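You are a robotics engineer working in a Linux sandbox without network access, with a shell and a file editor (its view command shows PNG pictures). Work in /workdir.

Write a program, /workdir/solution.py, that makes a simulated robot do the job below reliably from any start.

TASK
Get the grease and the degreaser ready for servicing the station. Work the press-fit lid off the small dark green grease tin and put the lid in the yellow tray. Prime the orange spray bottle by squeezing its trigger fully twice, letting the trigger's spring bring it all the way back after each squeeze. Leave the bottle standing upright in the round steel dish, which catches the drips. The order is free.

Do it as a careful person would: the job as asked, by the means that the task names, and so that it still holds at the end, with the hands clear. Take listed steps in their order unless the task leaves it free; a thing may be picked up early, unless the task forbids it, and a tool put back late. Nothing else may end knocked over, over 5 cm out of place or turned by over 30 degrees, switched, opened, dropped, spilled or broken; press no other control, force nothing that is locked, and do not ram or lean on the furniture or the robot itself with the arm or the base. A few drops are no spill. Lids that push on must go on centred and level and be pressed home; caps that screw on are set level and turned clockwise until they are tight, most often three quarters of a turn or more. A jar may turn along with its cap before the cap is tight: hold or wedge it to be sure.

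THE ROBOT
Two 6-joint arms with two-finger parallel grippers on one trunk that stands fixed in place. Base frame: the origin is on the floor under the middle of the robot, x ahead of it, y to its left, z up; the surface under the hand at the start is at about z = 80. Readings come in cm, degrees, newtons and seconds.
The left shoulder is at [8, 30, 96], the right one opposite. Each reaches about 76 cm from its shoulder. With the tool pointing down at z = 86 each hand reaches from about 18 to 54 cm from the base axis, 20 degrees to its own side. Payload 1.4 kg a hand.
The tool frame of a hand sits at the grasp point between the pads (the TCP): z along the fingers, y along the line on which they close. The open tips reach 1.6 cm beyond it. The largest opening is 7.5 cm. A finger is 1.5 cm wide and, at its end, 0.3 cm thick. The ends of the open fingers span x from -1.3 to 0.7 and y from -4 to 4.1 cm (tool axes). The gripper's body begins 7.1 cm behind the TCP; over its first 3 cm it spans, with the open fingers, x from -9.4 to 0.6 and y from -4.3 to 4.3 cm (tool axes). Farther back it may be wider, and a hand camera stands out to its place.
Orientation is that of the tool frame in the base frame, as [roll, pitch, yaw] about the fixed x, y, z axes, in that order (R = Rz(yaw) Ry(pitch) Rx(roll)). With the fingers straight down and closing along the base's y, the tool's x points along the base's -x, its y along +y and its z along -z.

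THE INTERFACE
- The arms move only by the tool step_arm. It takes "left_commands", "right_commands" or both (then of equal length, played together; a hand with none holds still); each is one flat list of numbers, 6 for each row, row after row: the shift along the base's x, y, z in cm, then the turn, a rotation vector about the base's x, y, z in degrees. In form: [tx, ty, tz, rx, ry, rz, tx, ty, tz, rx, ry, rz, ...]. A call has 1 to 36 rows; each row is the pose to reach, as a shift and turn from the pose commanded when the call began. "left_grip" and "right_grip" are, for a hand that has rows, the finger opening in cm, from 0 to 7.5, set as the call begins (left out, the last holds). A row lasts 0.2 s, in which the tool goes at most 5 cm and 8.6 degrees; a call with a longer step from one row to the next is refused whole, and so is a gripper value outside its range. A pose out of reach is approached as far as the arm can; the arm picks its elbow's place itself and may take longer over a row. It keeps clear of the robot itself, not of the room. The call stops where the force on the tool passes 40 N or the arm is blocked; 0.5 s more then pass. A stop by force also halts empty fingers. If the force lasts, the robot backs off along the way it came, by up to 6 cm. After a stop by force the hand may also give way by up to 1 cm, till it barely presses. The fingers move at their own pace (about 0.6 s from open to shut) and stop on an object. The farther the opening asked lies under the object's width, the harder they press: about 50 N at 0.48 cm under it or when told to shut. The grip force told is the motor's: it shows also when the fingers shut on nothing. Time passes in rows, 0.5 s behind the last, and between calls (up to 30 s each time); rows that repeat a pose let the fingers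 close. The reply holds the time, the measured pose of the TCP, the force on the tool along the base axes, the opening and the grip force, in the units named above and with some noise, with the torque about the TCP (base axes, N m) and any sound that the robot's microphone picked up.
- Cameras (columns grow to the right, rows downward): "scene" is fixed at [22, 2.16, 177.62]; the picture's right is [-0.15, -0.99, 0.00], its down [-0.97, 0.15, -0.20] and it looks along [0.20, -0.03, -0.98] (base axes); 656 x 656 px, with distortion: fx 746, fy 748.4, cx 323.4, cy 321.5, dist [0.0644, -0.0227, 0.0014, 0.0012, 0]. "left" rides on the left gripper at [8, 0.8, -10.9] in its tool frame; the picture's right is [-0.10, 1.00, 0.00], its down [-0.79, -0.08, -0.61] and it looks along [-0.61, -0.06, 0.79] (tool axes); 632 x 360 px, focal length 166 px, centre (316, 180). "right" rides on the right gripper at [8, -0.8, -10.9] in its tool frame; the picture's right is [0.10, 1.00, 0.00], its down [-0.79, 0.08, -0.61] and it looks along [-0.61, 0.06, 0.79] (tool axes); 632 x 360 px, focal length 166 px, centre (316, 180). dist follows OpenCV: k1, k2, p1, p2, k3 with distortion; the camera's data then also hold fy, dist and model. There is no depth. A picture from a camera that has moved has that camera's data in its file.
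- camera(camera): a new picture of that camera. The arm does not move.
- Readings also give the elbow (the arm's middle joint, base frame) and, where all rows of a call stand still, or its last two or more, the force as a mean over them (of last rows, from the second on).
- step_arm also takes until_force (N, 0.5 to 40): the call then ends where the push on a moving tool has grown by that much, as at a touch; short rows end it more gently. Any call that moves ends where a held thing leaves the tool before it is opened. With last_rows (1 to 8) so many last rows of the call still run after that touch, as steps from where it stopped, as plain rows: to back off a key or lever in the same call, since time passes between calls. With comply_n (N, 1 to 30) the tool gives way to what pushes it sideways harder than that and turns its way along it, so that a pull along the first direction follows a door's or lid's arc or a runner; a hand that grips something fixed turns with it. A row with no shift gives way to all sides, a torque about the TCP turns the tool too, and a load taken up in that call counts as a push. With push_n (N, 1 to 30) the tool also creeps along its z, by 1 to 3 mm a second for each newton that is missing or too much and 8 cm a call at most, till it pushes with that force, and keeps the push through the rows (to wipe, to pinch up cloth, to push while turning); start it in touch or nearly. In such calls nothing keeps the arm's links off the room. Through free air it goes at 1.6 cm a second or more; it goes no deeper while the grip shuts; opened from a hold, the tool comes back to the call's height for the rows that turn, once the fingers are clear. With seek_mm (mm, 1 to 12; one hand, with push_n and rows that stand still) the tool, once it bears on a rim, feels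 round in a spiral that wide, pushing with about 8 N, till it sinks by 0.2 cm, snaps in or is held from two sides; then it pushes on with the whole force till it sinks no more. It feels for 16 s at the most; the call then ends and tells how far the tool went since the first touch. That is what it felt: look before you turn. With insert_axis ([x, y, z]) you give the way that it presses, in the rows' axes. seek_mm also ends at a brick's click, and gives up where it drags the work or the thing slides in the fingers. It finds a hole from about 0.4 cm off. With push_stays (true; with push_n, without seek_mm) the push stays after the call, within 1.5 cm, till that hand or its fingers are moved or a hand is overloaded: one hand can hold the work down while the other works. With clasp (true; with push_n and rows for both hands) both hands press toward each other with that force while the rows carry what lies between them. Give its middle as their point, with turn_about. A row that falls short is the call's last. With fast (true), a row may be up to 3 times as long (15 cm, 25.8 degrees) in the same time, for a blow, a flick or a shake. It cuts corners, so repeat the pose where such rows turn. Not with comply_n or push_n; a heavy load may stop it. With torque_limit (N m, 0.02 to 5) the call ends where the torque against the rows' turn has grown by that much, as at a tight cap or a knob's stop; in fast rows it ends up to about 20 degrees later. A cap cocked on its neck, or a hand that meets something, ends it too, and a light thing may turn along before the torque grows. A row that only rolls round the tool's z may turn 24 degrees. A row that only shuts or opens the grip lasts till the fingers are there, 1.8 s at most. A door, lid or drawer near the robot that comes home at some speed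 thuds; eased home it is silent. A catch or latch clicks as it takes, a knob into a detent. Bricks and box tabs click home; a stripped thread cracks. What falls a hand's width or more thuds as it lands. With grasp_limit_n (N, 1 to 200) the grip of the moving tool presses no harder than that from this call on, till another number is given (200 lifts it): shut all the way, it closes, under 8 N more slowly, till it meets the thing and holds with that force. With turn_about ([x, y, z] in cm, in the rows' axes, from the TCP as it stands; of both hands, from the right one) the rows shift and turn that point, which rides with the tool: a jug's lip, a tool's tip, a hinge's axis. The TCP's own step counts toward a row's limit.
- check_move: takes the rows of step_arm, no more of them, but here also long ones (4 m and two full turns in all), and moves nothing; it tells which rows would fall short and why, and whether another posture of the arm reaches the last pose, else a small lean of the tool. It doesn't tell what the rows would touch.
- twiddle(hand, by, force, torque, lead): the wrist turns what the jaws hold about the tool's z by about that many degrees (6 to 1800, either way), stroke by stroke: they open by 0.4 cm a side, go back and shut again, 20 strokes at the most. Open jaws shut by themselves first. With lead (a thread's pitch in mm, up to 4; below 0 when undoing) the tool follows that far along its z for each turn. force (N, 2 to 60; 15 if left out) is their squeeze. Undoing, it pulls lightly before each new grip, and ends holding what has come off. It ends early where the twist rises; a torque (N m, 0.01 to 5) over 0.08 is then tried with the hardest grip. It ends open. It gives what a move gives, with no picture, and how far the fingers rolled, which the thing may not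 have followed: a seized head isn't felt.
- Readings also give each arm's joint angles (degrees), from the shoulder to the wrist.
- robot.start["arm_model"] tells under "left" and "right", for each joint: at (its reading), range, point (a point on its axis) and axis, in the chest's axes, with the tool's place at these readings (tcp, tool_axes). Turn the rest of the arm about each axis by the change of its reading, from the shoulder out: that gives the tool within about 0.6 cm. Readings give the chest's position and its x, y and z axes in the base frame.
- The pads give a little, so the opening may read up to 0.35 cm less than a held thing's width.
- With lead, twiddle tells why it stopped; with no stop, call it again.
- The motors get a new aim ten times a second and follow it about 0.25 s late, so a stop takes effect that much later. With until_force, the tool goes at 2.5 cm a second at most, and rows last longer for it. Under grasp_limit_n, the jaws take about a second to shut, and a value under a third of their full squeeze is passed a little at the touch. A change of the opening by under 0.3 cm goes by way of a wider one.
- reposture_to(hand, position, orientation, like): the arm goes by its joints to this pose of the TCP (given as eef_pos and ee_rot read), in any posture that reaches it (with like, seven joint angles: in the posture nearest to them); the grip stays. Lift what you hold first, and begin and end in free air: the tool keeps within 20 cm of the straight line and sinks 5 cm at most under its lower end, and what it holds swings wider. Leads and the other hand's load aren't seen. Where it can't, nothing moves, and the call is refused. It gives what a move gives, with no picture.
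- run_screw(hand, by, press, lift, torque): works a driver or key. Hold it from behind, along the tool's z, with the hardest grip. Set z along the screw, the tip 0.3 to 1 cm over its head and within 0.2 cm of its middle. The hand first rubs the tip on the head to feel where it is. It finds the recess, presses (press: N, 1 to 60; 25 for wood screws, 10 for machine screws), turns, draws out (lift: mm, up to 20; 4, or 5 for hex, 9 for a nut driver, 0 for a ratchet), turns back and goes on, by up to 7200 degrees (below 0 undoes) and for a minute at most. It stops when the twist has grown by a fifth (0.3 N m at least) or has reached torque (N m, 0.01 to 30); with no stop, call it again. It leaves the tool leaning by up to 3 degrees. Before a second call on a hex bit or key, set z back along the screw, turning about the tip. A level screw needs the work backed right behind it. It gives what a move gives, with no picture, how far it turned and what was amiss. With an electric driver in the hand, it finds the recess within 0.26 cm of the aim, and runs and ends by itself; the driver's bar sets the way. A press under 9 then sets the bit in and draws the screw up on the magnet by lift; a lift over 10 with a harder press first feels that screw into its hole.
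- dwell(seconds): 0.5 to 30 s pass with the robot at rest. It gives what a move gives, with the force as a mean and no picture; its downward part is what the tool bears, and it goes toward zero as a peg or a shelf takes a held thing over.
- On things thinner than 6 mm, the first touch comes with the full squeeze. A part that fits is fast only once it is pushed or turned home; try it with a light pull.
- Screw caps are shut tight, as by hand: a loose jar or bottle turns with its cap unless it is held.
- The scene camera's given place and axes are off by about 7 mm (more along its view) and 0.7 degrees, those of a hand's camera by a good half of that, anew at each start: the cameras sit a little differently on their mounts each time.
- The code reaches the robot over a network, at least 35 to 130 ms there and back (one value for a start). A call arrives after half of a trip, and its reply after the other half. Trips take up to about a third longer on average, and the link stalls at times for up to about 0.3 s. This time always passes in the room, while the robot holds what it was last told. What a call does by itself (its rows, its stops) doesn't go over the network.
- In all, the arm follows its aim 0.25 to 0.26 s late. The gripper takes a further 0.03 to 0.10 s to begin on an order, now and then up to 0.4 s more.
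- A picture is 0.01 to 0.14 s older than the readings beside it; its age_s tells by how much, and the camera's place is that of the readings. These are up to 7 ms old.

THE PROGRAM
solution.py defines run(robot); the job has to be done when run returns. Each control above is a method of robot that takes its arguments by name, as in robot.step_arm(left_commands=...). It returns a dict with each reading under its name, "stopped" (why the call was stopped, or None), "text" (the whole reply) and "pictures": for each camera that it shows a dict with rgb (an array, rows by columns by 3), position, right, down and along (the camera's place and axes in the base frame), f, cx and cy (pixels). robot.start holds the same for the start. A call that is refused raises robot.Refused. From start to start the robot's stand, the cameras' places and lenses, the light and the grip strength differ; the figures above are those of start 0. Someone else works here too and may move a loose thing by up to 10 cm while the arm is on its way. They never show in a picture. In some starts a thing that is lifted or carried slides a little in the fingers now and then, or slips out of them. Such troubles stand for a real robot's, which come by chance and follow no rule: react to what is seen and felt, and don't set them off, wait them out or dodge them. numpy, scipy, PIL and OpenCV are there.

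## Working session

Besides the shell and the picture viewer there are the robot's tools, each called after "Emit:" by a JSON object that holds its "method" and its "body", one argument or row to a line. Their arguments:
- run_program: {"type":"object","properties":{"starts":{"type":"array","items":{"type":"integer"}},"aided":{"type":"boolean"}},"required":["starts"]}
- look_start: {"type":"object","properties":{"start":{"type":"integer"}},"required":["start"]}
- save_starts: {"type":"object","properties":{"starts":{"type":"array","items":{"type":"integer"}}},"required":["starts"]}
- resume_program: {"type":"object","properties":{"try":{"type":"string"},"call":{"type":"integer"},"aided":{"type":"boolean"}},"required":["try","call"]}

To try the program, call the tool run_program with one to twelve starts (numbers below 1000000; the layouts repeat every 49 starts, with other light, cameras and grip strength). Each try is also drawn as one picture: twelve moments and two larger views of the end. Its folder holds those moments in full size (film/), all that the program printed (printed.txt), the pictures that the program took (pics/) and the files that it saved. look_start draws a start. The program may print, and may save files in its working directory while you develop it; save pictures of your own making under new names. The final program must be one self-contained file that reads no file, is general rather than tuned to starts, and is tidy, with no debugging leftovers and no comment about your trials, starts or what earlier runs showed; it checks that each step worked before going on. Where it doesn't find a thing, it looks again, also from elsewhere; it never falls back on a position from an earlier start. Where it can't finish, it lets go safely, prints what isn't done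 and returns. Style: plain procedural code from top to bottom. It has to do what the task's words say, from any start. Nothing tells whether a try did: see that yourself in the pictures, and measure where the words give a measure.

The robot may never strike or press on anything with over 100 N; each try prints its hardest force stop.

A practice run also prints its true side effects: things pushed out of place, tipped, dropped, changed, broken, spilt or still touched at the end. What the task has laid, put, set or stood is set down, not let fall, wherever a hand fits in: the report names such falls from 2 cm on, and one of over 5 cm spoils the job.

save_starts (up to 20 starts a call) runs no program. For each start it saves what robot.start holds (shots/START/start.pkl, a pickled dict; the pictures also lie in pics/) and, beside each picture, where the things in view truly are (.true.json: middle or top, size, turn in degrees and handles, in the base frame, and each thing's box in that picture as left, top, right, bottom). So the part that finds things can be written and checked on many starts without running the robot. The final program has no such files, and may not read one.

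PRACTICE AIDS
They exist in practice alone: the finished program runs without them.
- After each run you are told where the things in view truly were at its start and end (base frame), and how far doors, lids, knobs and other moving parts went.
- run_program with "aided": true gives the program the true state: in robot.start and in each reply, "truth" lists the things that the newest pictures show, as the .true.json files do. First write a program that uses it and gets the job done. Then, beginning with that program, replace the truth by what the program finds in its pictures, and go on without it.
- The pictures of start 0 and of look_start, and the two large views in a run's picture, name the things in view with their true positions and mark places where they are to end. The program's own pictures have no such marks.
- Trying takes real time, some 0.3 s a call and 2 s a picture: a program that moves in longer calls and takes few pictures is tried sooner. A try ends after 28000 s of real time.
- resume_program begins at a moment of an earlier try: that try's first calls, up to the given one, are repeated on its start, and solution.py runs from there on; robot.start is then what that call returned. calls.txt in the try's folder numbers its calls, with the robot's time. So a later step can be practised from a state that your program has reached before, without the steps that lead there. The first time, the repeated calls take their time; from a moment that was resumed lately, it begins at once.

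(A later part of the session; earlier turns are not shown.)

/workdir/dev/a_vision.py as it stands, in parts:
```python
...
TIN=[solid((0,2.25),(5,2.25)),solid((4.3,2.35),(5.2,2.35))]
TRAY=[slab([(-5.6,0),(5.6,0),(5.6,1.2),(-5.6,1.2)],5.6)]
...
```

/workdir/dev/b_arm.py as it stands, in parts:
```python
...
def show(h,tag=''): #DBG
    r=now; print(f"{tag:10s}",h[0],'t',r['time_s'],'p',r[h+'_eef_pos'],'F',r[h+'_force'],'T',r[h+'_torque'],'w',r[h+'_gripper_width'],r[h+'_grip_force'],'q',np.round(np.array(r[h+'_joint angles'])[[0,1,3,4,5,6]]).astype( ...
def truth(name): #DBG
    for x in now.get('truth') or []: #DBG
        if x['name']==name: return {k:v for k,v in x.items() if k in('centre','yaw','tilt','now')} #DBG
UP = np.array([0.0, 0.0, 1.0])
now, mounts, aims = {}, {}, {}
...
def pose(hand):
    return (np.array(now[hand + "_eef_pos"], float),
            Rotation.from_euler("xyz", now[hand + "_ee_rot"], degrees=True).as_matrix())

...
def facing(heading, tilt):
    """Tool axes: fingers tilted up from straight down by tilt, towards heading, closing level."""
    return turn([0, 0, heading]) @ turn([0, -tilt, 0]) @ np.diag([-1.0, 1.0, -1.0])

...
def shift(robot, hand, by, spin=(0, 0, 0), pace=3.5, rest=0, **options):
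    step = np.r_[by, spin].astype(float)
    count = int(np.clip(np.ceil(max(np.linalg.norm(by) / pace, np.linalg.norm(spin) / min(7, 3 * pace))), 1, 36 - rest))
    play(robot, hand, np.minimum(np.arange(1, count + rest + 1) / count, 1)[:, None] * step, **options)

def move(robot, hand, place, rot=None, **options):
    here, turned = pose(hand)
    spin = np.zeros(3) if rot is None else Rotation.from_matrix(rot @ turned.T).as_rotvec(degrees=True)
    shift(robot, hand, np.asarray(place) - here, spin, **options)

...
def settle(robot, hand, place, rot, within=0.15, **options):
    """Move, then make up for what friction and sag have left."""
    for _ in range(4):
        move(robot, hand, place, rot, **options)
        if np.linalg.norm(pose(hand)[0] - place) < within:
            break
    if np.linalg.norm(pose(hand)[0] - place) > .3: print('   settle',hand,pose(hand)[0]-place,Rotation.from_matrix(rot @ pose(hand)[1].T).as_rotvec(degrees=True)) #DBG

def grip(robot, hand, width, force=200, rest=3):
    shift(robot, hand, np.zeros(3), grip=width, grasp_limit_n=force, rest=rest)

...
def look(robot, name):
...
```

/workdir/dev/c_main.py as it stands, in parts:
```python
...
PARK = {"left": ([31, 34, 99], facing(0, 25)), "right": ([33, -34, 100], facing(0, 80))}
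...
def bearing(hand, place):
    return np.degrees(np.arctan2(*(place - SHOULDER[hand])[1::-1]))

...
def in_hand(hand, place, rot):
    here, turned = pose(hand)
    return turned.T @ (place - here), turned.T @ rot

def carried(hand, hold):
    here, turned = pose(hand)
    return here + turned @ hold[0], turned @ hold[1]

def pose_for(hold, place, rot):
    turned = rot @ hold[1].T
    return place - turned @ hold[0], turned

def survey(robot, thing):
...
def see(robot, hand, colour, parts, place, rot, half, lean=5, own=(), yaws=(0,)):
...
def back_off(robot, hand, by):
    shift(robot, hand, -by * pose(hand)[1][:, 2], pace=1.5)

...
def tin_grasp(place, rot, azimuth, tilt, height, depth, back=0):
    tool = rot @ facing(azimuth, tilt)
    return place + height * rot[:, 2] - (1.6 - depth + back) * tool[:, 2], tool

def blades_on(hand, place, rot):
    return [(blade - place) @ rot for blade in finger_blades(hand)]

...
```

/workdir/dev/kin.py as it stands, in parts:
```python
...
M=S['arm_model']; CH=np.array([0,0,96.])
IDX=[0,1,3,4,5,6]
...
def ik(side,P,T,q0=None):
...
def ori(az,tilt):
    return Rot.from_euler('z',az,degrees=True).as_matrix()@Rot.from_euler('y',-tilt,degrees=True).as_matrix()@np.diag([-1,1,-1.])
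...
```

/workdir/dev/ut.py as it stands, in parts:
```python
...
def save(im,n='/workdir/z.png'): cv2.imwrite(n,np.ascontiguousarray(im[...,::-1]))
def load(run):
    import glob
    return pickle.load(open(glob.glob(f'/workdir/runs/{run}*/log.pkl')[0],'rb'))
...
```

```bash
cd /workdir/dev; cat mk.py ut.py fits.py zoom.py kin.py t_reach.py; cat ../runs/008_start0/printed.txt | tail -40; ls ../runs/008_start0
```

```text
# usage: mk.py run logindex body.py  -> solution.py for resume_program, with that run's camera mounts and the fit of that picture
import sys; from ut import *
L=load(sys.argv[1]); ms={}
for n,c,r,_ in L:
    if n!='scene' and n not in ms:
        p,R=pose(r,n); ms[n]=dict({k:c[k] for k in('f','cx','cy')},position=(R.T@(c['position']-p)).tolist(),**{a:(R.T@c[a]).tolist() for a in('right','down','along')})
_,place,rot=L[int(sys.argv[2])][1]['fit']
src=''.join(open(f).read() for f in('a_vision.py','b_arm.py','c_main.py'))
src+=f'''
def run(robot):
    now.update(robot.start)
    for h in ('left','right'): aims[h]=pose(h)
    for h,m in {ms}.items(): mounts[h]={{k:np.array(v) if type(v) is list else v for k,v in m.items()}}
    try: body(robot,np.array({place.tolist()}),np.array({rot.tolist()}))
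    except Trouble as why: print('TROUBLE',why)
    finally: pickle.dump(LOG,open('log.pkl','wb'))
'''+open(sys.argv[3]).read()
open('../solution.py','w').write(src)
import numpy as np,cv2,pickle
from scipy.spatial.transform import Rotation as Rot
np.set_printoptions(precision=2,suppress=True,linewidth=200)
def proj(c,P):
    P=np.asarray(P,float)-c['position']
    z=P@c['along']; x=P@c['right']/z; y=P@c['down']/z
    if 'dist' in c:
        k1,k2,p1,p2,k3=c['dist']; r2=x*x+y*y; g=1+k1*r2+k2*r2*r2+k3*r2**3
        x,y=x*g+2*p1*x*y+p2*(r2+2*x*x),y*g+p1*(r2+2*y*y)+2*p2*x*y
    return np.stack([x*c['f']+c['cx'],y*c.get('fy',c['f'])+c['cy']],-1)
def pose(r,h): return np.array(r[h+'_eef_pos'],float),Rot.from_euler('xyz',r[h+'_ee_rot'],degrees=True).as_matrix()
def rect(c,O,U,V,ur,vr,s=30,grid=1):
    us=np.arange(*ur,1/s); vs=np.arange(*vr,1/s)[::-1]
    A,B=np.meshgrid(us,vs)
    uv=proj(c,np.array(O)+A[...,None]*np.array(U)+B[...,None]*np.array(V)).astype('f4')
    im=cv2.remap(c['rgb'],uv[...,0],uv[...,1],cv2.INTER_CUBIC)
    o=im.copy()
    for u in range(int(np.ceil(ur[0])),int(ur[1])+1,grid):
        x=int((u-ur[0])*s); cv2.line(o,(x,0),(x,im.shape[0]),(0,255,255),1); cv2.putText(im,str(u),(x+2,12),0,.4,(255,0,0),1)
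    for v in range(int(np.ceil(vr[0])),int(vr[1])+1,grid):
        y=int((vr[1]-v)*s); cv2.line(o,(0,y),(im.shape[1],y),(0,255,255),1); cv2.putText(im,str(v),(2,y-2),0,.4,(255,0,0),1)
    return cv2.addWeighted(im,.8,o,.2,0)
def save(im,n='/workdir/z.png'): cv2.imwrite(n,np.ascontiguousarray(im[...,::-1]))
def load(run):
    import glob
    return pickle.load(open(glob.glob(f'/workdir/runs/{run}*/log.pkl')[0],'rb'))
def pics(L):
    last=None
    for t,r in L:
        if 'time_s' in r: last=r
        for n,c in r.get('pictures',{}).items(): yield t,n,c,last,r
import sys; from ut import *
exec(open('a_vision.py').read())
L=load(sys.argv[1]); idx=[int(a) for a in sys.argv[2:]] or [i for i,l in enumerate(L) if 'fit' in l[1]]
tiles=[]
for i in idx:
    n,c,r,rgb=L[i]; c=dict(c,rgb=rgb)
    if 'fit' in c:
        parts,place,rot=c['fit']; pts,pix,_=outline(c,parts,place,rot); m=pix if len(pix) else np.array([[316,180.]])
        ctr=(m.min(0)+m.max(0))/2; half=max((m.max(0)-m.min(0)).max()*.8,30)
    else: pix=np.zeros((0,2)); ctr=np.array([316,200]); half=80
    s=160/half; A=np.array([[s,0,160-s*ctr[0]],[0,s,160-s*ctr[1]]])
    im=cv2.warpAffine((255*(rgb/255)**.6).astype('u1'),A,(320,320),flags=cv2.INTER_CUBIC)
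    for p in pix@A[:,:2].T+A[:,2]: cv2.circle(im,tuple(int(round(v)) for v in p),1,(255,0,0),-1)
    cv2.putText(im,f'{i} {n}',(3,14),0,.5,(0,0,255),1); tiles.append(im)
while len(tiles)%4: tiles.append(tiles[0]*0)
save(np.vstack([np.hstack(tiles[k:k+4]) for k in range(0,len(tiles),4)]))
import sys; from ut import *
L=load(sys.argv[1]); tiles=[]
for i in map(int,sys.argv[2:]):
    n,c,r,rgb=L[i]
    im=cv2.resize((255*(rgb[130:290,226:416]/255)**.7).astype('u1'),None,fx=2.5,fy=2.5,interpolation=cv2.INTER_CUBIC)[::-1,::-1].copy()
    cv2.putText(im,f'{i} {n}',(3,14),0,.5,(0,0,255),1); tiles.append(im)
while len(tiles)%3: tiles.append(tiles[0]*0)
save(np.vstack([np.hstack(tiles[k:k+3]) for k in range(0,len(tiles),3)]))
import numpy as np, pickle
from scipy.spatial.transform import Rotation as Rot
from scipy.optimize import least_squares
S=pickle.load(open('/workdir/shots/0/start.pkl','rb'))
M=S['arm_model']; CH=np.array([0,0,96.])
IDX=[0,1,3,4,5,6]
def fk(side,q,links=False):
    m=M[side]; R=np.eye(3); t=np.zeros(3); pts=[]
    for k,i in enumerate(IDX):
        a=np.array(m['axis'][i]); p=np.array(m['point'][i])
        pts.append(R@p+t+CH)
        r=Rot.from_rotvec(a/np.linalg.norm(a)*np.radians(q[k]-m['at'][i])).as_matrix()
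        t=t+R@(p-r@p); R=R@r
    P=R@np.array(m['tcp'])+t+CH; T=R@np.array(m['tool_axes']).T
    return (P,T,pts) if links else (P,T)
def ik(side,P,T,q0=None):
    m=M[side]; lo=np.array([m['range'][i][0] for i in IDX]); hi=np.array([m['range'][i][1] for i in IDX])
    def res(q):
        p,t=fk(side,q); return np.r_[p-P,Rot.from_matrix(t@T.T).as_rotvec()*20]
    best=None
    for s in ([q0] if q0 is not None else [[0,26,92,30,90,0],[0,26,92,30,90,90],[0,26,92,30,90,-90]]):
        r=least_squares(res,np.clip(s,lo+1,hi-1),bounds=(lo,hi),max_nfev=40)
        if best is None or r.cost<best.cost: best=r
        if best.cost<1e-4: break
    return best.x,np.sqrt(2*best.cost)
def ori(az,tilt):
    return Rot.from_euler('z',az,degrees=True).as_matrix()@Rot.from_euler('y',-tilt,degrees=True).as_matrix()@np.diag([-1,1,-1.])
if __name__=='__main__':
    np.set_printoptions(precision=1,suppress=True)
    for side in M:
        m=M[side]; T=np.array(m['tool_axes']).T
        for i in IDX: print(side,i,T.T@(np.array(m['point'][i])-m['tcp']))
    for P in [(45.2,-4,97.5),(55.2,-4,97.5),(50,1,97.5),(45,-9,97.5),(48,-26,98.5),(58,-21,98.5),(38,-26,98.5),(35,-9,97.5)]:
        for tilt in (90,75,60):
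            print(P,tilt,*ik('right',np.array(P),ori(0,tilt)))
from kin import *
np.set_printoptions(precision=0,suppress=True,linewidth=200)
def turn(v): return Rot.from_rotvec(np.asarray(v,float),degrees=True).as_matrix()
def tg(place,rot,az,tilt,h,depth,back=0):
    tool=rot@ori(az,tilt); return place+h*rot[:,2]-(1.6-depth+back)*tool[:,2],tool
def ok(side,P,T):
    q,e=ik(side,P,T); return e<.05,q
for x in (40,48,53,58,63,68):
  for y in (-6,4,14,22):
    T=np.array([x,y,80.]); a=np.degrees(np.arctan2(y-30,x-6)); b=np.degrees(np.arctan2(y+30,x-6))
    tl=next((t for t in range(10,65,5) if ok('left',*tg(T,np.eye(3),a,t,4,0))[0] and ok('left',*tg(T,np.eye(3),a,t,4,0,8))[0]),None)
    out=[]
    for th in (0,15,25):
        hr=b; R=turn([0,0,hr])@turn([0,th,0]); W=T+[0,0,7]
        l=ok('left',*tg(W,R,-90,max(tl or 60,25),4,0)); r=ok('right',*tg(W,R,0,85,1.7,.9))
        out.append(f"th{th} L{l[1] if l[0] else '--'} R{r[1] if r[0] else '--'}")
    print(x,y,round(a),round(b),tl,*out)
see#14 t 49.7 r orange [ 48.12 -24.5   80.59] d [-0.04  0.06 -0.07] [ 1.01 -0.86 -2.74] 0.86 tip [ 0.33 -1.19 15.15] {'centre': [48.0, -22.4, 92.7], 'yaw': -87.0, 'tilt': 1} {'centre': [48.0, -19.4, 99.5], 'now': -0.0}
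see#15 t 54.0 r orange [ 48.13 -24.51  80.56] d [ 0.01 -0.02 -0.03] [ 0.16  0.44 10.03] 0.79 tip [-0.39 -1.17 15.29] {'centre': [48.1, -22.4, 92.7], 'yaw': -86.0, 'tilt': 1} {'centre': [48.0, -19.3, 99.5], 'now': -0.0}
back       r t 56.6 p [45.42, -23.56, 97.82] F [3.5, -0.3, -1.0] T [0.0, 0.02, 0.05] w 4.76 0.2 q [14, -4, 158, -62, 101, -3]  
see#16 t 56.6 r orange [ 48.14 -24.47  80.43] d [ 0.01  0.05 -0.13] [ 0.2  -1.57 -4.14] 0.97 tip [-0.03  1.84 17.3 ] {'centre': [47.8, -22.4, 92.6], 'yaw': -86.0, 'tilt': 0} {'centre': [47.6, -19.3, 99.4], 'now': -0.0}
   settle right [-0.1  -0.05 -0.31] [ 0.19 -0.51 -0.16]
see#17 t 60.9 r orange [ 48.3  -24.4   80.49] d [0.15 0.07 0.06] [ 0.01 -0.17 -0.91] 0.96 tip [ 1.42  3.1  15.1 ] {'centre': [47.8, -22.4, 92.6], 'yaw': -86.0, 'tilt': 0} {'centre': [47.6, -19.3, 99.4], 'now': -0.0}
see#18 t 64.6 r orange [ 48.19 -24.33  80.54] d [-0.11  0.07  0.04] [-0.08  0.57  1.94] 0.86 tip [ 1.51  1.19 15.33] {'centre': [47.8, -22.4, 92.6], 'yaw': -86.0, 'tilt': 0} {'centre': [47.6, -19.3, 99.4], 'now': -0.0}
see#19 t 69.7 r orange [ 48.28 -24.55  80.61] d [ 0.09 -0.21  0.07] [-0.01  0.07  0.59] 0.78 tip [ 1.73 -1.15 15.15] {'centre': [47.9, -22.4, 92.6], 'yaw': -84.0, 'tilt': 0} {'centre': [47.5, -19.4, 99.4], 'now': -0.0}
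note       r t 74.5 p [48.31, -22.39, 95.69] F [0.3, 0.3, -1.0] T [-0.14, -0.23, 0.0] w 4.99 29.3 q [11, 6, 152, -64, 91, -5]  ['heard: click']
squeeze    r t 74.5 p [48.31, -22.39, 95.69] F [0.3, 0.3, -1.0] T [-0.14, -0.23, 0.0] w 4.99 29.3 q [11, 6, 152, -64, 91, -5]  ['heard: click']
see#20 t 74.5 r orange [ 48.15 -23.52  80.62] d [-0.13  1.02  0.02] [ 2.57 -0.24 -5.23] 0.92 tip [ 0.83 -1.14 15.06] {'centre': [47.9, -22.0, 92.8], 'yaw': -87.0, 'tilt': 3} {'centre': [47.9, -20.0, 99.7], 'now': 20.0}
open       r t 76.9 p [48.22, -22.17, 95.64] F [0.3, 0.3, 0.0] T [-0.11, -0.09, 0.01] w 5.79 5.9 q [11, 6, 152, -64, 91, -5]  
open       r t 78.1 p [48.15, -21.63, 95.68] F [0.3, 0.9, -0.3] T [-0.09, 0.01, 0.04] w 6.2 0.6 q [12, 6, 152, -64, 91, -5]  
open       r t 79.4 p [48.11, -21.45, 95.59] F [0.1, 0.2, -2.0] T [-0.04, -0.12, 0.06] w 6.82 0.3 q [12, 6, 152, -64, 91, -4]  
open       r t 80.7 p [48.1, -21.43, 95.59] F [-1.3, -0.7, 0.0] T [-0.01, -0.05, 0.07] w 7.5 0.1 q [13, 6, 152, -64, 92, -4]  
see#21 t 80.7 r orange [ 47.86 -23.92  80.65] d [-0.42  0.63  0.04] [-0.43  1.88  6.7 ] 0.78 tip [ 1.05 -1.18 15.11] {'centre': [47.6, -21.8, 92.6], 'yaw': -81.0, 'tilt': 0} {'centre': [47.2, -18.8, 99.4], 'now': -0.0}
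see#22 t 85.6 r orange [ 48.36 -24.07  80.73] d [ 0.5  -0.15  0.08] [ 0.52 -0.55  4.32] 0.89 tip [ 1.69 -1.13 15.38] {'centre': [47.8, -22.0, 92.7], 'yaw': -73.0, 'tilt': 1} {'centre': [47.0, -19.0, 99.4], 'now': -0.0}
see#23 t 87.8 r orange [ 48.68 -24.35  80.69] d [ 0.33 -0.28 -0.04] [ 0.21 -0.44  6.19] 0.88 tip [ 1.66 -1.3  15.47] {'centre': [47.8, -22.2, 92.6], 'yaw': -66.0, 'tilt': 0} {'centre': [46.7, -19.3, 99.4], 'now': -0.0}
see#24 t 90.2 r orange [ 48.84 -24.54  80.69] d [ 0.16 -0.19 -0.  ] [-0.11  1.08  7.97] 0.85 tip [ 1.66 -1.24 15.56] {'centre': [47.9, -22.4, 92.7], 'yaw': -61.0, 'tilt': 0} {'centre': [46.5, -19.7, 99.4], 'now': -0.0}
see#25 t 95.1 r orange [ 49.24 -24.42  80.78] d [0.4  0.13 0.09] [0.85 0.26 2.  ] 0.88 tip [ 1.71 -0.93 15.5 ] {'centre': [48.3, -22.4, 92.7], 'yaw': -56.0, 'tilt': 2} {'centre': [46.8, -19.8, 99.5], 'now': -0.0}
note       r t 100.1 p [48.51, -22.54, 96.15] F [-3.3, 1.8, -1.3] T [-0.04, -0.13, -0.03] w 5.2 28.8 q [-4, 8, 146, -57, 50, -9]  ['heard: click']
squeeze    r t 100.1 p [48.51, -22.54, 96.15] F [-3.3, 1.8, -1.3] T [-0.04, -0.13, -0.03] w 5.2 28.8 q [-4, 8, 146, -57, 50, -9]  ['heard: click']
see#26 t 100.1 r orange [ 49.05 -24.12  80.67] d [-0.19  0.3  -0.1 ] [ 0.82 -0.11  8.01] 0.86 tip [ 0.71 -1.22 15.5 ] {'centre': [48.0, -22.2, 92.7], 'yaw': -53.0, 'tilt': 1} {'centre': [46.8, -20.4, 99.5], 'now': 20.0}
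open       r t 102.5 p [48.63, -22.5, 96.32] F [-0.5, -1.4, 0.5] T [-0.01, -0.03, 0.03] w 5.78 9.0 q [-3, 8, 146, -58, 51, -8]  
open       r t 103.7 p [48.57, -22.37, 96.31] F [1.1, -0.3, -0.1] T [0.04, 0.04, 0.04] w 6.29 5.3 q [-3, 8, 146, -58, 51, -8]  
open       r t 105.0 p [48.52, -22.15, 96.28] F [1.9, -0.9, -2.0] T [0.04, 0.09, 0.03] w 6.75 0.1 q [-3, 8, 146, -58, 51, -8]  
open       r t 106.3 p [48.37, -22.03, 96.3] F [2.9, -0.5, -2.1] T [0.06, 0.07, 0.04] w 7.43 0.1 q [-3, 8, 146, -58, 52, -8]  
see#27 t 106.3 r orange [ 49.27 -24.35  80.73] d [ 0.03  0.07 -0.05] [ 0.33 -0.76 10.91] 0.87 tip [ 1.11 -1.63 15.66] {'centre': [47.9, -22.7, 92.7], 'yaw': -44.0, 'tilt': 1} {'centre': [45.8, -20.5, 99.5], 'now': -0.0}
see#28 t 111.7 r orange [ 49.6  -24.26  80.74] d [0.33 0.09 0.01] [ 0.72 -0.55  5.89] 0.80 tip [ 1.44 -1.38 15.44] {'centre': [48.0, -22.7, 92.7], 'yaw': -38.0, 'tilt': 1} {'centre': [45.6, -20.7, 99.4], 'now': -0.0}
see#29 t 114.5 r orange [ 49.6  -23.56  80.8 ] d [0.   0.7  0.06] [ 2.41 -1.25 -0.04] 0.88 tip [ 1.48  7.29 15.76] {'centre': [47.9, -22.8, 92.6], 'yaw': -38.0, 'tilt': 0} {'centre': [45.5, -20.9, 99.4], 'now': -0.0}
survey tin 1.00 [47.8   7.44 80.  ] 0 {'centre': [48.2, 9.0, 82.5], 'yaw': -90.0, 'tilt': 0}
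see#31 t 120.0 l green [48.27 10.24 78.36] d [ 0.47  2.8  -1.64] [ 1.64  1.69 -0.45] 0.93 tip [-4.82 -2.82 11.92] {'centre': [48.2, 9.0, 82.5], 'yaw': -90.0, 'tilt': 0} {'centre': [48.2, 9.0, 84.8], 'yaw': -90.0, 'tilt': 0}
see#32 t 124.4 l green [48.49  9.79 78.52] d [ 0.23 -0.45  0.16] [0.03 0.95 0.34] 0.99 tip [-2.47  0.27  6.6 ] {'centre': [48.2, 9.0, 82.5], 'yaw': -90.0, 'tilt': 0} {'centre': [48.2, 9.0, 84.8], 'yaw': -90.0, 'tilt': 0}
see#33 t 128.2 l green [48.61  9.35 78.66] d [ 0.11 -0.44  0.14] [1.12 1.09 0.11] 0.79 tip [-0.41  0.36  3.61] {'centre': [48.2, 9.0, 82.5], 'yaw': -90.0, 'tilt': 0} {'centre': [48.2, 9.0, 84.8], 'yaw': -90.0, 'tilt': 0}
grip       l t 130.9 p [47.89, 10.07, 83.64] F [1.5, -0.4, 0.4] T [0.02, 0.07, -0.04] w 4.61 35.9 q [25, 31, 102, 15, 88, -3]  
see#34 t 130.9 l green [48.78  9.6  78.59] d [ 0.18  0.26 -0.07] [-0.12  1.04  0.14] 0.68 tip [-0.51 -0.01  3.66] {'centre': [48.4, 9.3, 82.5], 'yaw': -90.0, 'tilt': 0} {'centre': [48.4, 9.3, 84.8], 'yaw': -90.0, 'tilt': 0}
see#35 t 134.8 l green [48.05  9.79 83.24] d [-0.68  0.09 -1.76] [ 0.49 -0.31 -0.08] 0.79 tip [-0.01  0.02  5.48] {'centre': [48.2, 10.1, 87.0], 'yaw': -110.0, 'tilt': 14} {'centre': [48.4, 10.7, 89.2], 'yaw': -110.0, 'tilt': 14}
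see#36 t 139.0 r green [48.96 10.15 83.78] d [0.91 0.36 0.54] [-6.57 -5.96  2.48] 0.79 tip [ 0.04 -7.92  1.71] {'centre': [48.2, 10.2, 87.0], 'yaw': -110.0, 'tilt': 14} {'centre': [48.4, 10.7, 89.2], 'yaw': -110.0, 'tilt': 14}
see#37 t 142.6 r green [49.01 10.14 84.98] d [ 0.05 -0.01  1.2 ] [-0.04 -0.06  0.08] 0.39 tip [-0.21 -2.23  0.68] {'centre': [48.3, 10.2, 87.0], 'yaw': -110.0, 'tilt': 14} {'centre': [48.5, 10.7, 89.3], 'yaw': -110.0, 'tilt': 14}
Not done: the right camera did not find the green thing where it was expected
calls.txt
film
film.png
log.pkl
pics
printed.txt
solution.py
```

View /workdir/start0/pics/000_scene.png

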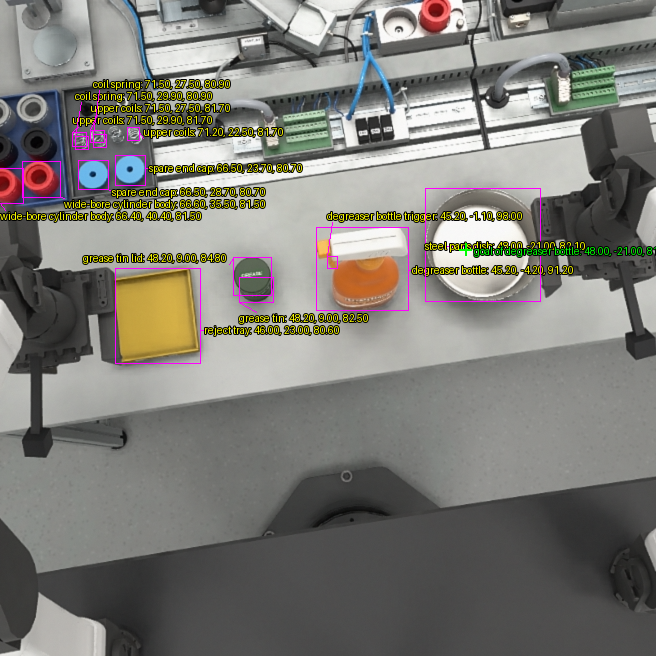

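```bash
cd /workdir/dev; cat > t_v.py <<'E'
from kin import *
np.set_printoptions(precision=0,suppress=True,linewidth=220)
def turn(v): return Rot.from_rotvec(np.asarray(v,float),degrees=True).as_matrix()
def tg(place,rot,az,tilt,h,depth,back=0):
    tool=rot@ori(az,tilt); return place+h*rot[:,2]-(1.6-depth+back)*tool[:,2],tool
for s in M: print(s,[M[s]['range'][i] for i in IDX])
def ok(side,P,T):
    q,e=ik(side,P,T); return str(q) if e<.05 else '--%.1f'%e
print('table pick by right')
for d in (55,60,62,64,66,68,70):
    T=np.array([6+d*.8,-30+d*.6,80]); b=36.87
    print(d,*[f'{t}:'+ok('right',*tg(T,np.eye(3),b,t,1.3,0)) for t in (35,40,43,46)])
print('V')
for W in ([44,2,84],[48,4,84],[50,2,84],[52,2,84],[53,9,84],[58,9,84]):
  W=np.array(W,float)
  for phi in (0,15,30,45):
    for psi in (0,-15):
      R=turn([0,0,psi])@turn([0,-phi,0])
      print(W,phi,psi,'R',ok('right',*tg(W,R,90,41,1.3,0)),'L',ok('left',*tg(W,R,-90,56,4.3,0)),ok('left',*tg(W,R,-90,56,4.3,0,7)))
E
python3 t_v.py
```

```text
left [[-148.0, 173.0], [-88.0, 118.0], [2.0, 175.0], [-88.0, 88.0], [2.0, 178.0], [-118.0, 118.0]]
right [[-148.0, 173.0], [-88.0, 118.0], [2.0, 175.0], [-88.0, 88.0], [2.0, 178.0], [-118.0, 118.0]]
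table pick by right
55 35:[37. 45. 82. 18. 90.  0.] 40:[37. 42. 90.  8. 90.  0.] 43:[37. 40. 94.  2. 90.  0.] 46:[37. 39. 99. -4. 90.  0.]
60 35:[37. 57. 59. 29. 90.  0.] 40:[37. 53. 70. 17. 90.  0.] 43:[37. 51. 76. 11. 90.  0.] 46:[37. 49. 81.  4. 90.  0.]
62 35:[37. 64. 45. 35. 90.  0.] 40:[37. 58. 60. 22. 90.  0.] 43:[37. 56. 66. 15. 90.  0.] 46:[37. 54. 72.  8. 90.  0.]
64 35:[37. 80. 14. 51. 90.  0.] 40:[37. 65. 47. 28. 90.  0.] 43:[37. 61. 55. 20. 90.  0.] 46:[37. 59. 62. 13. 90.  0.]
66 35:--1.3 40:[37. 77. 22. 41. 90.  0.] 43:[37. 69. 40. 28. 90.  0.] 46:[37. 65. 50. 19. 90.  0.]
68 35:--2.6 40:--1.2 43:--0.4 46:[37. 74. 31. 28. 90.  0.]
70 35:--3.9 40:--2.6 43:--1.7 46:--0.9
V
[44.  2. 84.] 0 0 R [ 32.  37.  87.  32.  56. -51.] L [ 22.  28. 100.  22.  40. -54.] [ 14.  23.  97.  40.  36. -66.]
[44.  2. 84.] 0 -15 R [ 33.  32.  96.  19.  64. -34.] L [ 21.  40.  80.  52.  34. -79.] [ 13.  41.  69.  73.  34. -93.]
[44.  2. 84.] 15 0 R [ 35.  28. 105.  11.  65. -52.] L [ 25.  19. 118.   1.  46. -56.] [ 16.  10. 119.  17.  41. -65.]
[44.  2. 84.] 15 -15 R [ 38.  26. 109.   4.  76. -37.] L [ 22.  27. 103.  26.  36. -79.] [ 13.  24.  98.  46.  34. -93.]
[44.  2. 84.] 30 0 R [ 39.  23. 120. -10.  74. -56.] L [ 28.  14. 133. -20.  53. -59.] [ 19.   1. 138.  -7.  47. -67.]
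[44.  2. 84.] 30 -15 R [ 44.  23. 120. -12.  89. -42.] L [ 22.  19. 122.   0.  38. -80.] [ 13.  12. 121.  20.  33. -93.]
[44.  2. 84.] 45 0 R [ 43.  23. 132. -32.  83. -61.] L [ 31.  16. 145. -44.  60. -65.] [ 23.  -1. 154. -33.  53. -70.]
[44.  2. 84.] 45 -15 R [ 49.  25. 128. -30. 101. -50.] L [ 23.  18. 138. -28.  40. -81.] [ 12.   6. 140.  -9.  32. -93.]
[48.  4. 84.] 0 0 R [ 31.  47.  69.  40.  56. -51.] L [ 18.  35.  88.  32.  38. -60.] [ 10.  32.  83.  50.  35. -72.]
[48.  4. 84.] 0 -15 R [ 33.  41.  81.  26.  64. -34.] L [ 17.  49.  63.  65.  34. -87.] [ 10.  54.  46.  88.  34. -99.]
[48.  4. 84.] 15 0 R [ 34.  36.  91.  17.  64. -53.] L [ 20.  25. 108.   9.  43. -61.] [ 12.  18. 108.  24.  39. -72.]
[48.  4. 84.] 15 -15 R [ 37.  34.  96.   9.  76. -38.] L [ 17.  34.  91.  37.  35. -86.] [   9.   33.   83.   57.   33. -100.]
[48.  4. 84.] 30 0 R [ 38.  30. 108.  -5.  73. -57.] L [ 22.  19. 125. -14.  48. -64.] [ 14.   8. 129.  -1.  42. -72.]
[48.  4. 84.] 30 -15 R [ 42.  31. 108.  -8.  88. -43.] L [ 17.  25. 112.  10.  35. -86.] [   8.   20.  109.   30.   31. -101.]
[48.  4. 84.] 45 0 R [ 41.  30. 120. -27.  82. -62.] L [ 25.  20. 138. -39.  54. -69.] [ 16.   5. 146. -28.  46. -74.]
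[48.  4. 84.] 45 -15 R [ 46.  32. 117. -26.  99. -51.] L [ 18.  22. 129. -19.  36. -87.] [   7.   14.  130.    1.   29. -101.]
[50.  2. 84.] 0 0 R [ 28.  50.  64.  44.  55. -55.] L [ 19.  41.  80.  34.  38. -58.] [ 12.  37.  76.  50.  36. -69.]
[50.  2. 84.] 0 -15 R [ 30.  43.  77.  29.  62. -37.] L [ 18.  56.  50.  69.  34. -84.] --0.4
[50.  2. 84.] 15 0 R [ 31.  38.  88.  20.  62. -56.] L [ 21.  30. 101.  10.  44. -60.] [ 14.  22. 102.  23.  40. -69.]
[50.  2. 84.] 15 -15 R [ 34.  35.  94.  11.  73. -41.] L [ 19.  39.  83.  37.  35. -84.] [ 11.  37.  76.  57.  33. -96.]
[50.  2. 84.] 30 0 R [ 34.  31. 106.  -3.  70. -59.] L [ 24.  24. 118. -13.  50. -63.] [ 16.  13. 124.  -2.  44. -70.]
[50.  2. 84.] 30 -15 R [ 38.  31. 107.  -7.  85. -46.] L [ 19.  30. 106.  10.  36. -84.] [ 11.  24. 104.  28.  32. -97.]
[50.  2. 84.] 45 0 R [ 37.  30. 119. -27.  78. -64.] L [ 26.  24. 132. -37.  55. -68.] [ 19.  10. 141. -29.  49. -73.]
[50.  2. 84.] 45 -15 R [ 42.  32. 117. -26.  96. -53.] L [ 20.  26. 123. -19.  37. -85.] [ 10.  18. 125.  -2.  31. -96.]
[52.  2. 84.] 0 0 R [ 27.  55.  53.  50.  54. -56.] L [ 18.  45.  71.  38.  38. -59.] [ 12.  42.  67.  54.  36. -70.]
[52.  2. 84.] 0 -15 R [ 28.  47.  69.  32.  62. -39.] L [ 18.  66.  31.  79.  34. -85.] --1.3
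[52.  2. 84.] 15 0 R [ 29.  42.  81.  23.  62. -57.] L [ 20.  34.  95.  13.  43. -61.] [ 13.  26.  96.  26.  39. -69.]
[52.  2. 84.] 15 -15 R [ 32.  38.  88.  14.  72. -42.] L [ 18.  44.  75.  42.  35. -85.] [ 11.  43.  68.  61.  33. -97.]
[52.  2. 84.] 30 0 R [ 32.  34. 101.  -1.  69. -60.] L [ 23.  27. 113. -10.  49. -64.] [ 15.  16. 119.  -0.  43. -71.]
[52.  2. 84.] 30 -15 R [ 37.  34. 102.  -5.  84. -47.] L [ 18.  33. 100.  13.  36. -85.] [ 10.  28.  98.  31.  32. -98.]
[52.  2. 84.] 45 0 R [ 35.  33. 115. -24.  77. -65.] L [ 25.  26. 127. -34.  54. -68.] [ 17.  13. 136. -27.  48. -73.]
[52.  2. 84.] 45 -15 R [ 41.  34. 113. -25.  94. -54.] L [ 19.  29. 117. -15.  37. -86.] [ 10.  21. 120.   0.  30. -97.]
[53.  9. 84.] 0 0 R --0.4 L [ 10.  46.  68.  51.  35. -72.] [  3.  47.  58.  70.  34. -84.]
[53.  9. 84.] 0 -15 R [ 34.  60.  45.  41.  65. -33.] L --0.4 --2.6
[53.  9. 84.] 15 0 R [ 36.  52.  62.  29.  65. -52.] L [ 11.  33.  94.  23.  38. -72.] [  4.  29.  91.  40.  35. -84.]
[53.  9. 84.] 15 -15 R [ 38.  49.  69.  20.  76. -37.] L [   9.   46.   71.   57.   33. -100.] [   2.   48.   58.   79.   33. -113.]
[53.  9. 84.] 30 0 R [ 39.  44.  84.   5.  74. -56.] L [ 12.  25. 114.  -2.  41. -74.] [  4.  17. 115.  13.  36. -84.]
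[53.  9. 84.] 30 -15 R [ 42.  44.  84.   2.  88. -43.] L [   9.   34.   96.   28.   31. -100.] [   0.   33.   89.   51.   29. -116.]
[53.  9. 84.] 45 0 R [ 42.  41.  99. -18.  82. -62.] L [ 14.  24. 129. -29.  45. -76.] [  5.  12. 135. -17.  37. -85.]
[53.  9. 84.] 45 -15 R [ 46.  43.  95. -16.  99. -51.] L [   8.   29.  116.   -1.   30. -100.] [  -1.   24.  112.   23.   25. -118.]
[58.  9. 84.] 0 0 R --3.1 L [  9.  64.  35.  67.  35. -74.] --0.5
[58.  9. 84.] 0 -15 R --1.4 L --2.9 --4.7
[58.  9. 84.] 15 0 R [ 33.  70.  28.  46.  63. -54.] L [ 10.  44.  76.  32.  38. -74.] [  3.  40.  73.  48.  35. -85.]
[58.  9. 84.] 15 -15 R [ 35.  62.  45.  32.  74. -40.] L [   8.   62.   40.   73.   33. -102.] --0.8
[58.  9. 84.] 30 0 R [ 35.  53.  67.  13.  71. -58.] L [ 11.  34.  99.   5.  41. -75.] [  4.  27. 101.  18.  36. -85.]
[58.  9. 84.] 30 -15 R [ 39.  53.  68.  10.  85. -46.] L [   8.   45.   78.   38.   31. -102.] [   0.   44.   70.   59.   29. -117.]
[58.  9. 84.] 45 0 R [ 38.  48.  86. -11.  79. -64.] L [ 12.  31. 116. -22.  43. -78.] [  4.  21. 122. -12.  37. -85.]
[58.  9. 84.] 45 -15 R [ 42.  50.  83. -10.  95. -53.] L [   7.   37.  100.    7.   29. -101.] [  -1.   34.   97.   29.   25. -118.]
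```

```bash
cd /workdir/dev; cat > e6.py <<'E'

def take(robot, hand, place, rot, grasp, own=(), width=7.5):
    move(robot, hand, *tin_grasp(place, rot, *grasp, 8), grip=width)
    place, rot = see(robot, hand, "green", TIN, place, rot, (4, 4, 3), 4, own)
    for back in (4, 1.5, 0):
        for _ in range(3):
            settle(robot, hand, *tin_grasp(place, rot, *grasp, back), pace=1)
            place, rot = see(robot, hand, "green", TIN, place, rot, (1, 1, 1), 3, own)
            show(hand,'back %s'%back)
            if np.linalg.norm(tin_grasp(place, rot, *grasp, back)[0]-pose(hand)[0]) < 0.3+0.15*back: break
    grip(robot, hand, 0, 40, rest=5)
    show(hand,'grip')
    return see(robot, hand, "green", TIN, place, rot, (1, 1, 1), 3, own)

def body(robot, place, rot):
    move(robot, "right", *PARK["right"])
    spot,_=survey(robot,'tin')
    tray, tray_rot = survey(robot, "tray")
    move(robot, "right", [33,-12,99], facing(30,50))
    home=take(robot,'right',spot,turn([0,0,bearing('right',spot)]),(0,41,1.4,0.3))
    hold=in_hand('right',*home)
    work=home[0]+[-2,0,4.5]; rot=turn([0,-22,0])@turn([0,0,90])
    move(robot,'right',*pose_for(hold,home[0]+2.5*UP,home[1]),pace=1)
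    settle(robot,'right',*pose_for(hold,work,rot),within=.4,pace=1.5)
    held=see(robot,'right','green',TIN,*carried('right',hold),(1.5,1.5,2),3)
    look(robot,'scene')
    place,rot=take(robot,'left',*held,(180,56,4.3,0.2),blades_on('right',*held),6.8)
    lid=in_hand('left',place,rot); hold2=in_hand('right',*held)
    look(robot,'scene'); look(robot,'right')
    grip(robot, "right", 0, rest=0)
    grip(robot, "left", 0, rest=0)
    for k in range(8):
        shift(robot, "left", 1.5 * rot[:, 2], pace=0.5)
        show('left','pull'); show('right'); look(robot,'left'); print(now['left_ee_rot'],now['right_ee_rot'],truth('grease tin'),truth('grease tin lid'))
        gap = (carried("left", lid)[0] - carried("right", hold2)[0] - place + held[0]) @ rot[:, 2]
        print('gap',gap)
        if gap > 3: break
    look(robot,'right'); look(robot,'scene')
    tool=facing(bearing('left',tray),35)
    tray=tray+place-held[0]+home[0]-spot
    move(robot,'left',tray+9*UP,tool,pace=2)
    tray, tray_rot = see(robot, "left", "yellow", TRAY, tray, tray_rot, (4, 4, 3), 4)
    settle(robot,'left',tray+5*UP,tool,within=.4)
    tray, tray_rot = see(robot, "left", "yellow", TRAY, tray, tray_rot, (1, 1, 1), 4)
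    lp,lr=carried('left',lid); off=lp+4.3*lr[:,2]-pose('left')[0]; print('off',off,lr[:,2])
    settle(robot,'left',tray+(0.2+2.35*np.hypot(*lr[:2,2]))*UP-off,tool,pace=.8)
    show('left','lid down'); look(robot,'left'); print(truth('grease tin lid'))
    grip(robot, "left", 5.6, rest=1)
    shift(robot, "left", 6 * UP, pace=1.5)
    look(robot,'left'); print(truth('grease tin lid'))
    move(robot, "left", *PARK["left"])
    settle(robot,'right',*pose_for(hold,home[0]+1.5*UP,home[1]),within=.4,pace=1.5)
    look(robot,'right'); print(truth('grease tin'))
    settle(robot,'right',*pose_for(hold,*home),pace=.5)
    show('right','tin down'); look(robot,'right'); print(truth('grease tin'))
    grip(robot,'right',6.8,rest=1)
    back_off(robot,'right',8)
    look(robot,'right')
    move(robot, "right", [33,-12,99], facing(30,50))
    move(robot, "right", *PARK["right"])
    look(robot,'scene')
E
python3 mk.py 008 29 e6.py; sed -n 95,105p ../runs/008_start0/calls.txt
```

```text
95 109.5 s step_arm
96 110.2 s step_arm
97 111.0 s step_arm
98 111.7 s step_arm
99 111.8 s camera
100 114.5 s step_arm
101 114.5 s camera
102 117.6 s step_arm
103 117.7 s camera
104 120.0 s step_arm
105 120.0 s camera
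```

Emit:
{"method": "resume_program", "body": {
  "try": "008_start0",
  "call": 100,
  "aided": true
}}

```text
start 0: the program ran to its end; ended at 136 s after 26 calls; force stops 0; side effects: grease tin is still touched; grease tin/lid is still touched; picture: runs/010_start0/film.png
truly, at the start (base frame, cm): grease tin middle [48.2, 9.0, 82.5], turned -90.0 degrees; degreaser bottle trigger middle [45.2, -1.1, 98.0], turned to -0.0 degrees (shut 0.0, open 20.0); degreaser bottle middle [45.2, -4.2, 91.2], turned -90.0 degrees; parts dish top [48.0, -21.0, 81.4], turned -90.0 degrees; reject tray middle [46.0, 23.0, 80.6], turned -90.0 degrees; steel parts dish middle [48.0, -21.0, 82.1], turned -90.0 degrees; grease tin lid middle [48.2, 9.0, 84.8], turned -90.0 degrees; spare end cap middle [66.5, 28.7, 80.7], turned -90.0 degrees; wide-bore cylinder body middle [66.6, 35.5, 81.5], turned 82.0 degrees; spare end cap middle [66.5, 23.7, 80.7], turned -90.0 degrees; wide-bore cylinder body middle [66.4, 40.4, 81.5], turned -136.0 degrees; upper coils middle [71.5, 29.9, 81.7], slid to 0.0 (shut 0.0, open 0.8); upper coils middle [71.5, 27.5, 81.7], slid to 0.0 (shut 0.0, open 0.8); coil spring middle [71.5, 29.9, 80.9], turned 153.0 degrees; coil spring middle [71.5, 27.5, 80.9], turned -12.0 degrees; upper coils middle [71.2, 22.5, 81.7], slid to 0.0 (shut 0.0, open 0.8)
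truly, at the end (base frame, cm): grease tin middle [48.3, 8.9, 82.5], turned -90.0 degrees; degreaser bottle trigger middle [44.8, -21.9, 99.4], turned to -0.0 degrees (shut 0.0, open 20.0); degreaser bottle middle [47.6, -23.2, 92.6], turned -26.0 degrees; parts dish top [48.0, -21.0, 81.4], turned -90.0 degrees; grease tin lid middle [48.3, 8.9, 84.8], turned -90.0 degrees; reject tray middle [46.0, 23.0, 80.6], turned -90.0 degrees; spare end cap middle [66.5, 23.7, 80.7], turned -90.0 degrees; upper coils middle [71.2, 22.5, 81.7], slid to 0.0 (shut 0.0, open 0.8); coil spring middle [71.2, 22.5, 80.9], turned 76.0 degrees; spare end cap middle [66.5, 28.7, 80.7], turned -90.0 degrees; upper coils middle [71.7, 25.0, 81.7], slid to 0.0 (shut 0.0, open 0.8); coil spring middle [71.7, 25.0, 80.9], turned -173.0 degrees; steel parts dish middle [48.0, -21.0, 82.1], turned -90.0 degrees; tray of spare parts middle [71.5, 26.2, 80.6], turned -90.0 degrees; upper coils middle [71.5, 27.5, 81.7], slid to 0.0 (shut 0.0, open 0.8); coil spring middle [71.5, 27.5, 80.9], turned -12.0 degrees
truly, parts that move: degreaser bottle trigger turns from 0 (shut) to 20 (open) degrees: -0 at the start, -0 to 20 on the way, -0 at the end; upper coils slides from 0 (shut) to 8 (open) mm: 0 at the start, 0 to 0 on the way, 0 at the end; spring feeder slide slides from 0 (shut) to 66 (open) mm: 0 at the start, 0 to 0 on the way, 0 at the end
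survey tin 1.00 [47.8   7.45 80.  ] 0 {'centre': [48.2, 9.0, 82.5], 'yaw': -90.0, 'tilt': 0}
survey tray 0.99 [45.54 21.77 80.  ] 0.0 {'centre': [46.0, 23.0, 80.6], 'yaw': -90.0, 'tilt': 0}
see#2 t 120.6 r green [48.48  8.95 79.06] d [ 0.67  1.5  -0.94] [-0.82 -1.12  0.1 ] 0.99 tip [-6.53 -0.96  8.64] {'centre': [48.2, 9.0, 82.5], 'yaw': -90.0, 'tilt': 0} {'centre': [48.2, 9.0, 84.8], 'yaw': -90.0, 'tilt': 0}
see#3 t 125.1 r green [48.89  8.83 79.32] d [ 0.41 -0.12  0.26] [-0.19 -0.34  0.02] 0.73 tip [-2.56  0.19  3.81] {'centre': [48.2, 9.0, 82.5], 'yaw': -90.0, 'tilt': 0} {'centre': [48.2, 9.0, 84.8], 'yaw': -90.0, 'tilt': 0}
back 4     r t 125.1 p [45.95, 6.64, 84.31] F [3.6, 4.8, 0.6] T [0.03, 0.08, -0.04] w 7.5 0.1 q [43, 40, 90, 9, 92, 0]  
see#4 t 128.7 r green [49.17  9.1  79.14] d [ 0.28  0.27 -0.19] [-0.01  0.86 -0.04] 0.58 tip [-1.12 -0.08  2.48] {'centre': [48.2, 9.0, 82.5], 'yaw': -90.0, 'tilt': 0} {'centre': [48.2, 9.0, 84.8], 'yaw': -90.0, 'tilt': 0}
back 1.5   r t 128.7 p [47.55, 7.66, 82.82] F [1.7, 1.3, 1.1] T [-0.03, -0.01, 0.0] w 7.5 0.0 q [43, 45, 84, 9, 92, -1]  
see#5 t 130.5 r green [48.84  8.53 79.49] d [-0.33 -0.57  0.36] [-0.4   0.9  -0.24] 0.58 tip [0.9  0.23 0.8 ] {'centre': [48.2, 9.0, 82.5], 'yaw': -90.0, 'tilt': 0} {'centre': [48.2, 9.0, 84.8], 'yaw': -90.0, 'tilt': 0}
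back 0     r t 130.5 p [48.57, 8.64, 81.48] F [-4.7, -4.3, 0.3] T [0.0, -0.06, -0.01] w 7.5 0.1 q [43, 50, 79, 11, 91, 0]  
see#6 t 133.7 r green [48.86  8.79 79.44] d [ 0.02  0.26 -0.05] [ 0.73 -0.02 -0.04] 0.56 tip [-0.04 -0.14  1.24] {'centre': [48.2, 9.0, 82.5], 'yaw': -90.0, 'tilt': 0} {'centre': [48.2, 9.0, 84.8], 'yaw': -90.0, 'tilt': 0}
back 0     r t 133.7 p [48.15, 8.01, 81.91] F [4.3, 4.7, -1.2] T [-0.01, 0.09, 0.04] w 7.5 0.0 q [42, 48, 79, 12, 91, 0]  
grip       r t 136.4 p [48.19, 8.02, 81.92] F [2.1, 3.0, -0.1] T [0.01, -0.03, -0.04] w 4.49 39.3 q [42, 48, 80, 12, 91, 0]  
see#7 t 136.4 r green [48.96  9.04 79.41] d [ 0.1   0.25 -0.03] [ 1.34 -0.59  0.16] 0.43 tip [-0.22 -0.26  1.29] {'centre': [48.3, 8.9, 82.5], 'yaw': -90.0, 'tilt': 0} {'centre': [48.3, 8.9, 84.8], 'yaw': -90.0, 'tilt': 0}
TROUBLE the right camera did not find the green thing where it was expected
```

```bash
cd /workdir/dev; python3 fits.py 010; python3 - <<'E'
from ut import *
L=load('010'); save(np.hstack([L[2][3],L[7][3]]),'/workdir/z2.png')
E
```

```text
(no output)
```

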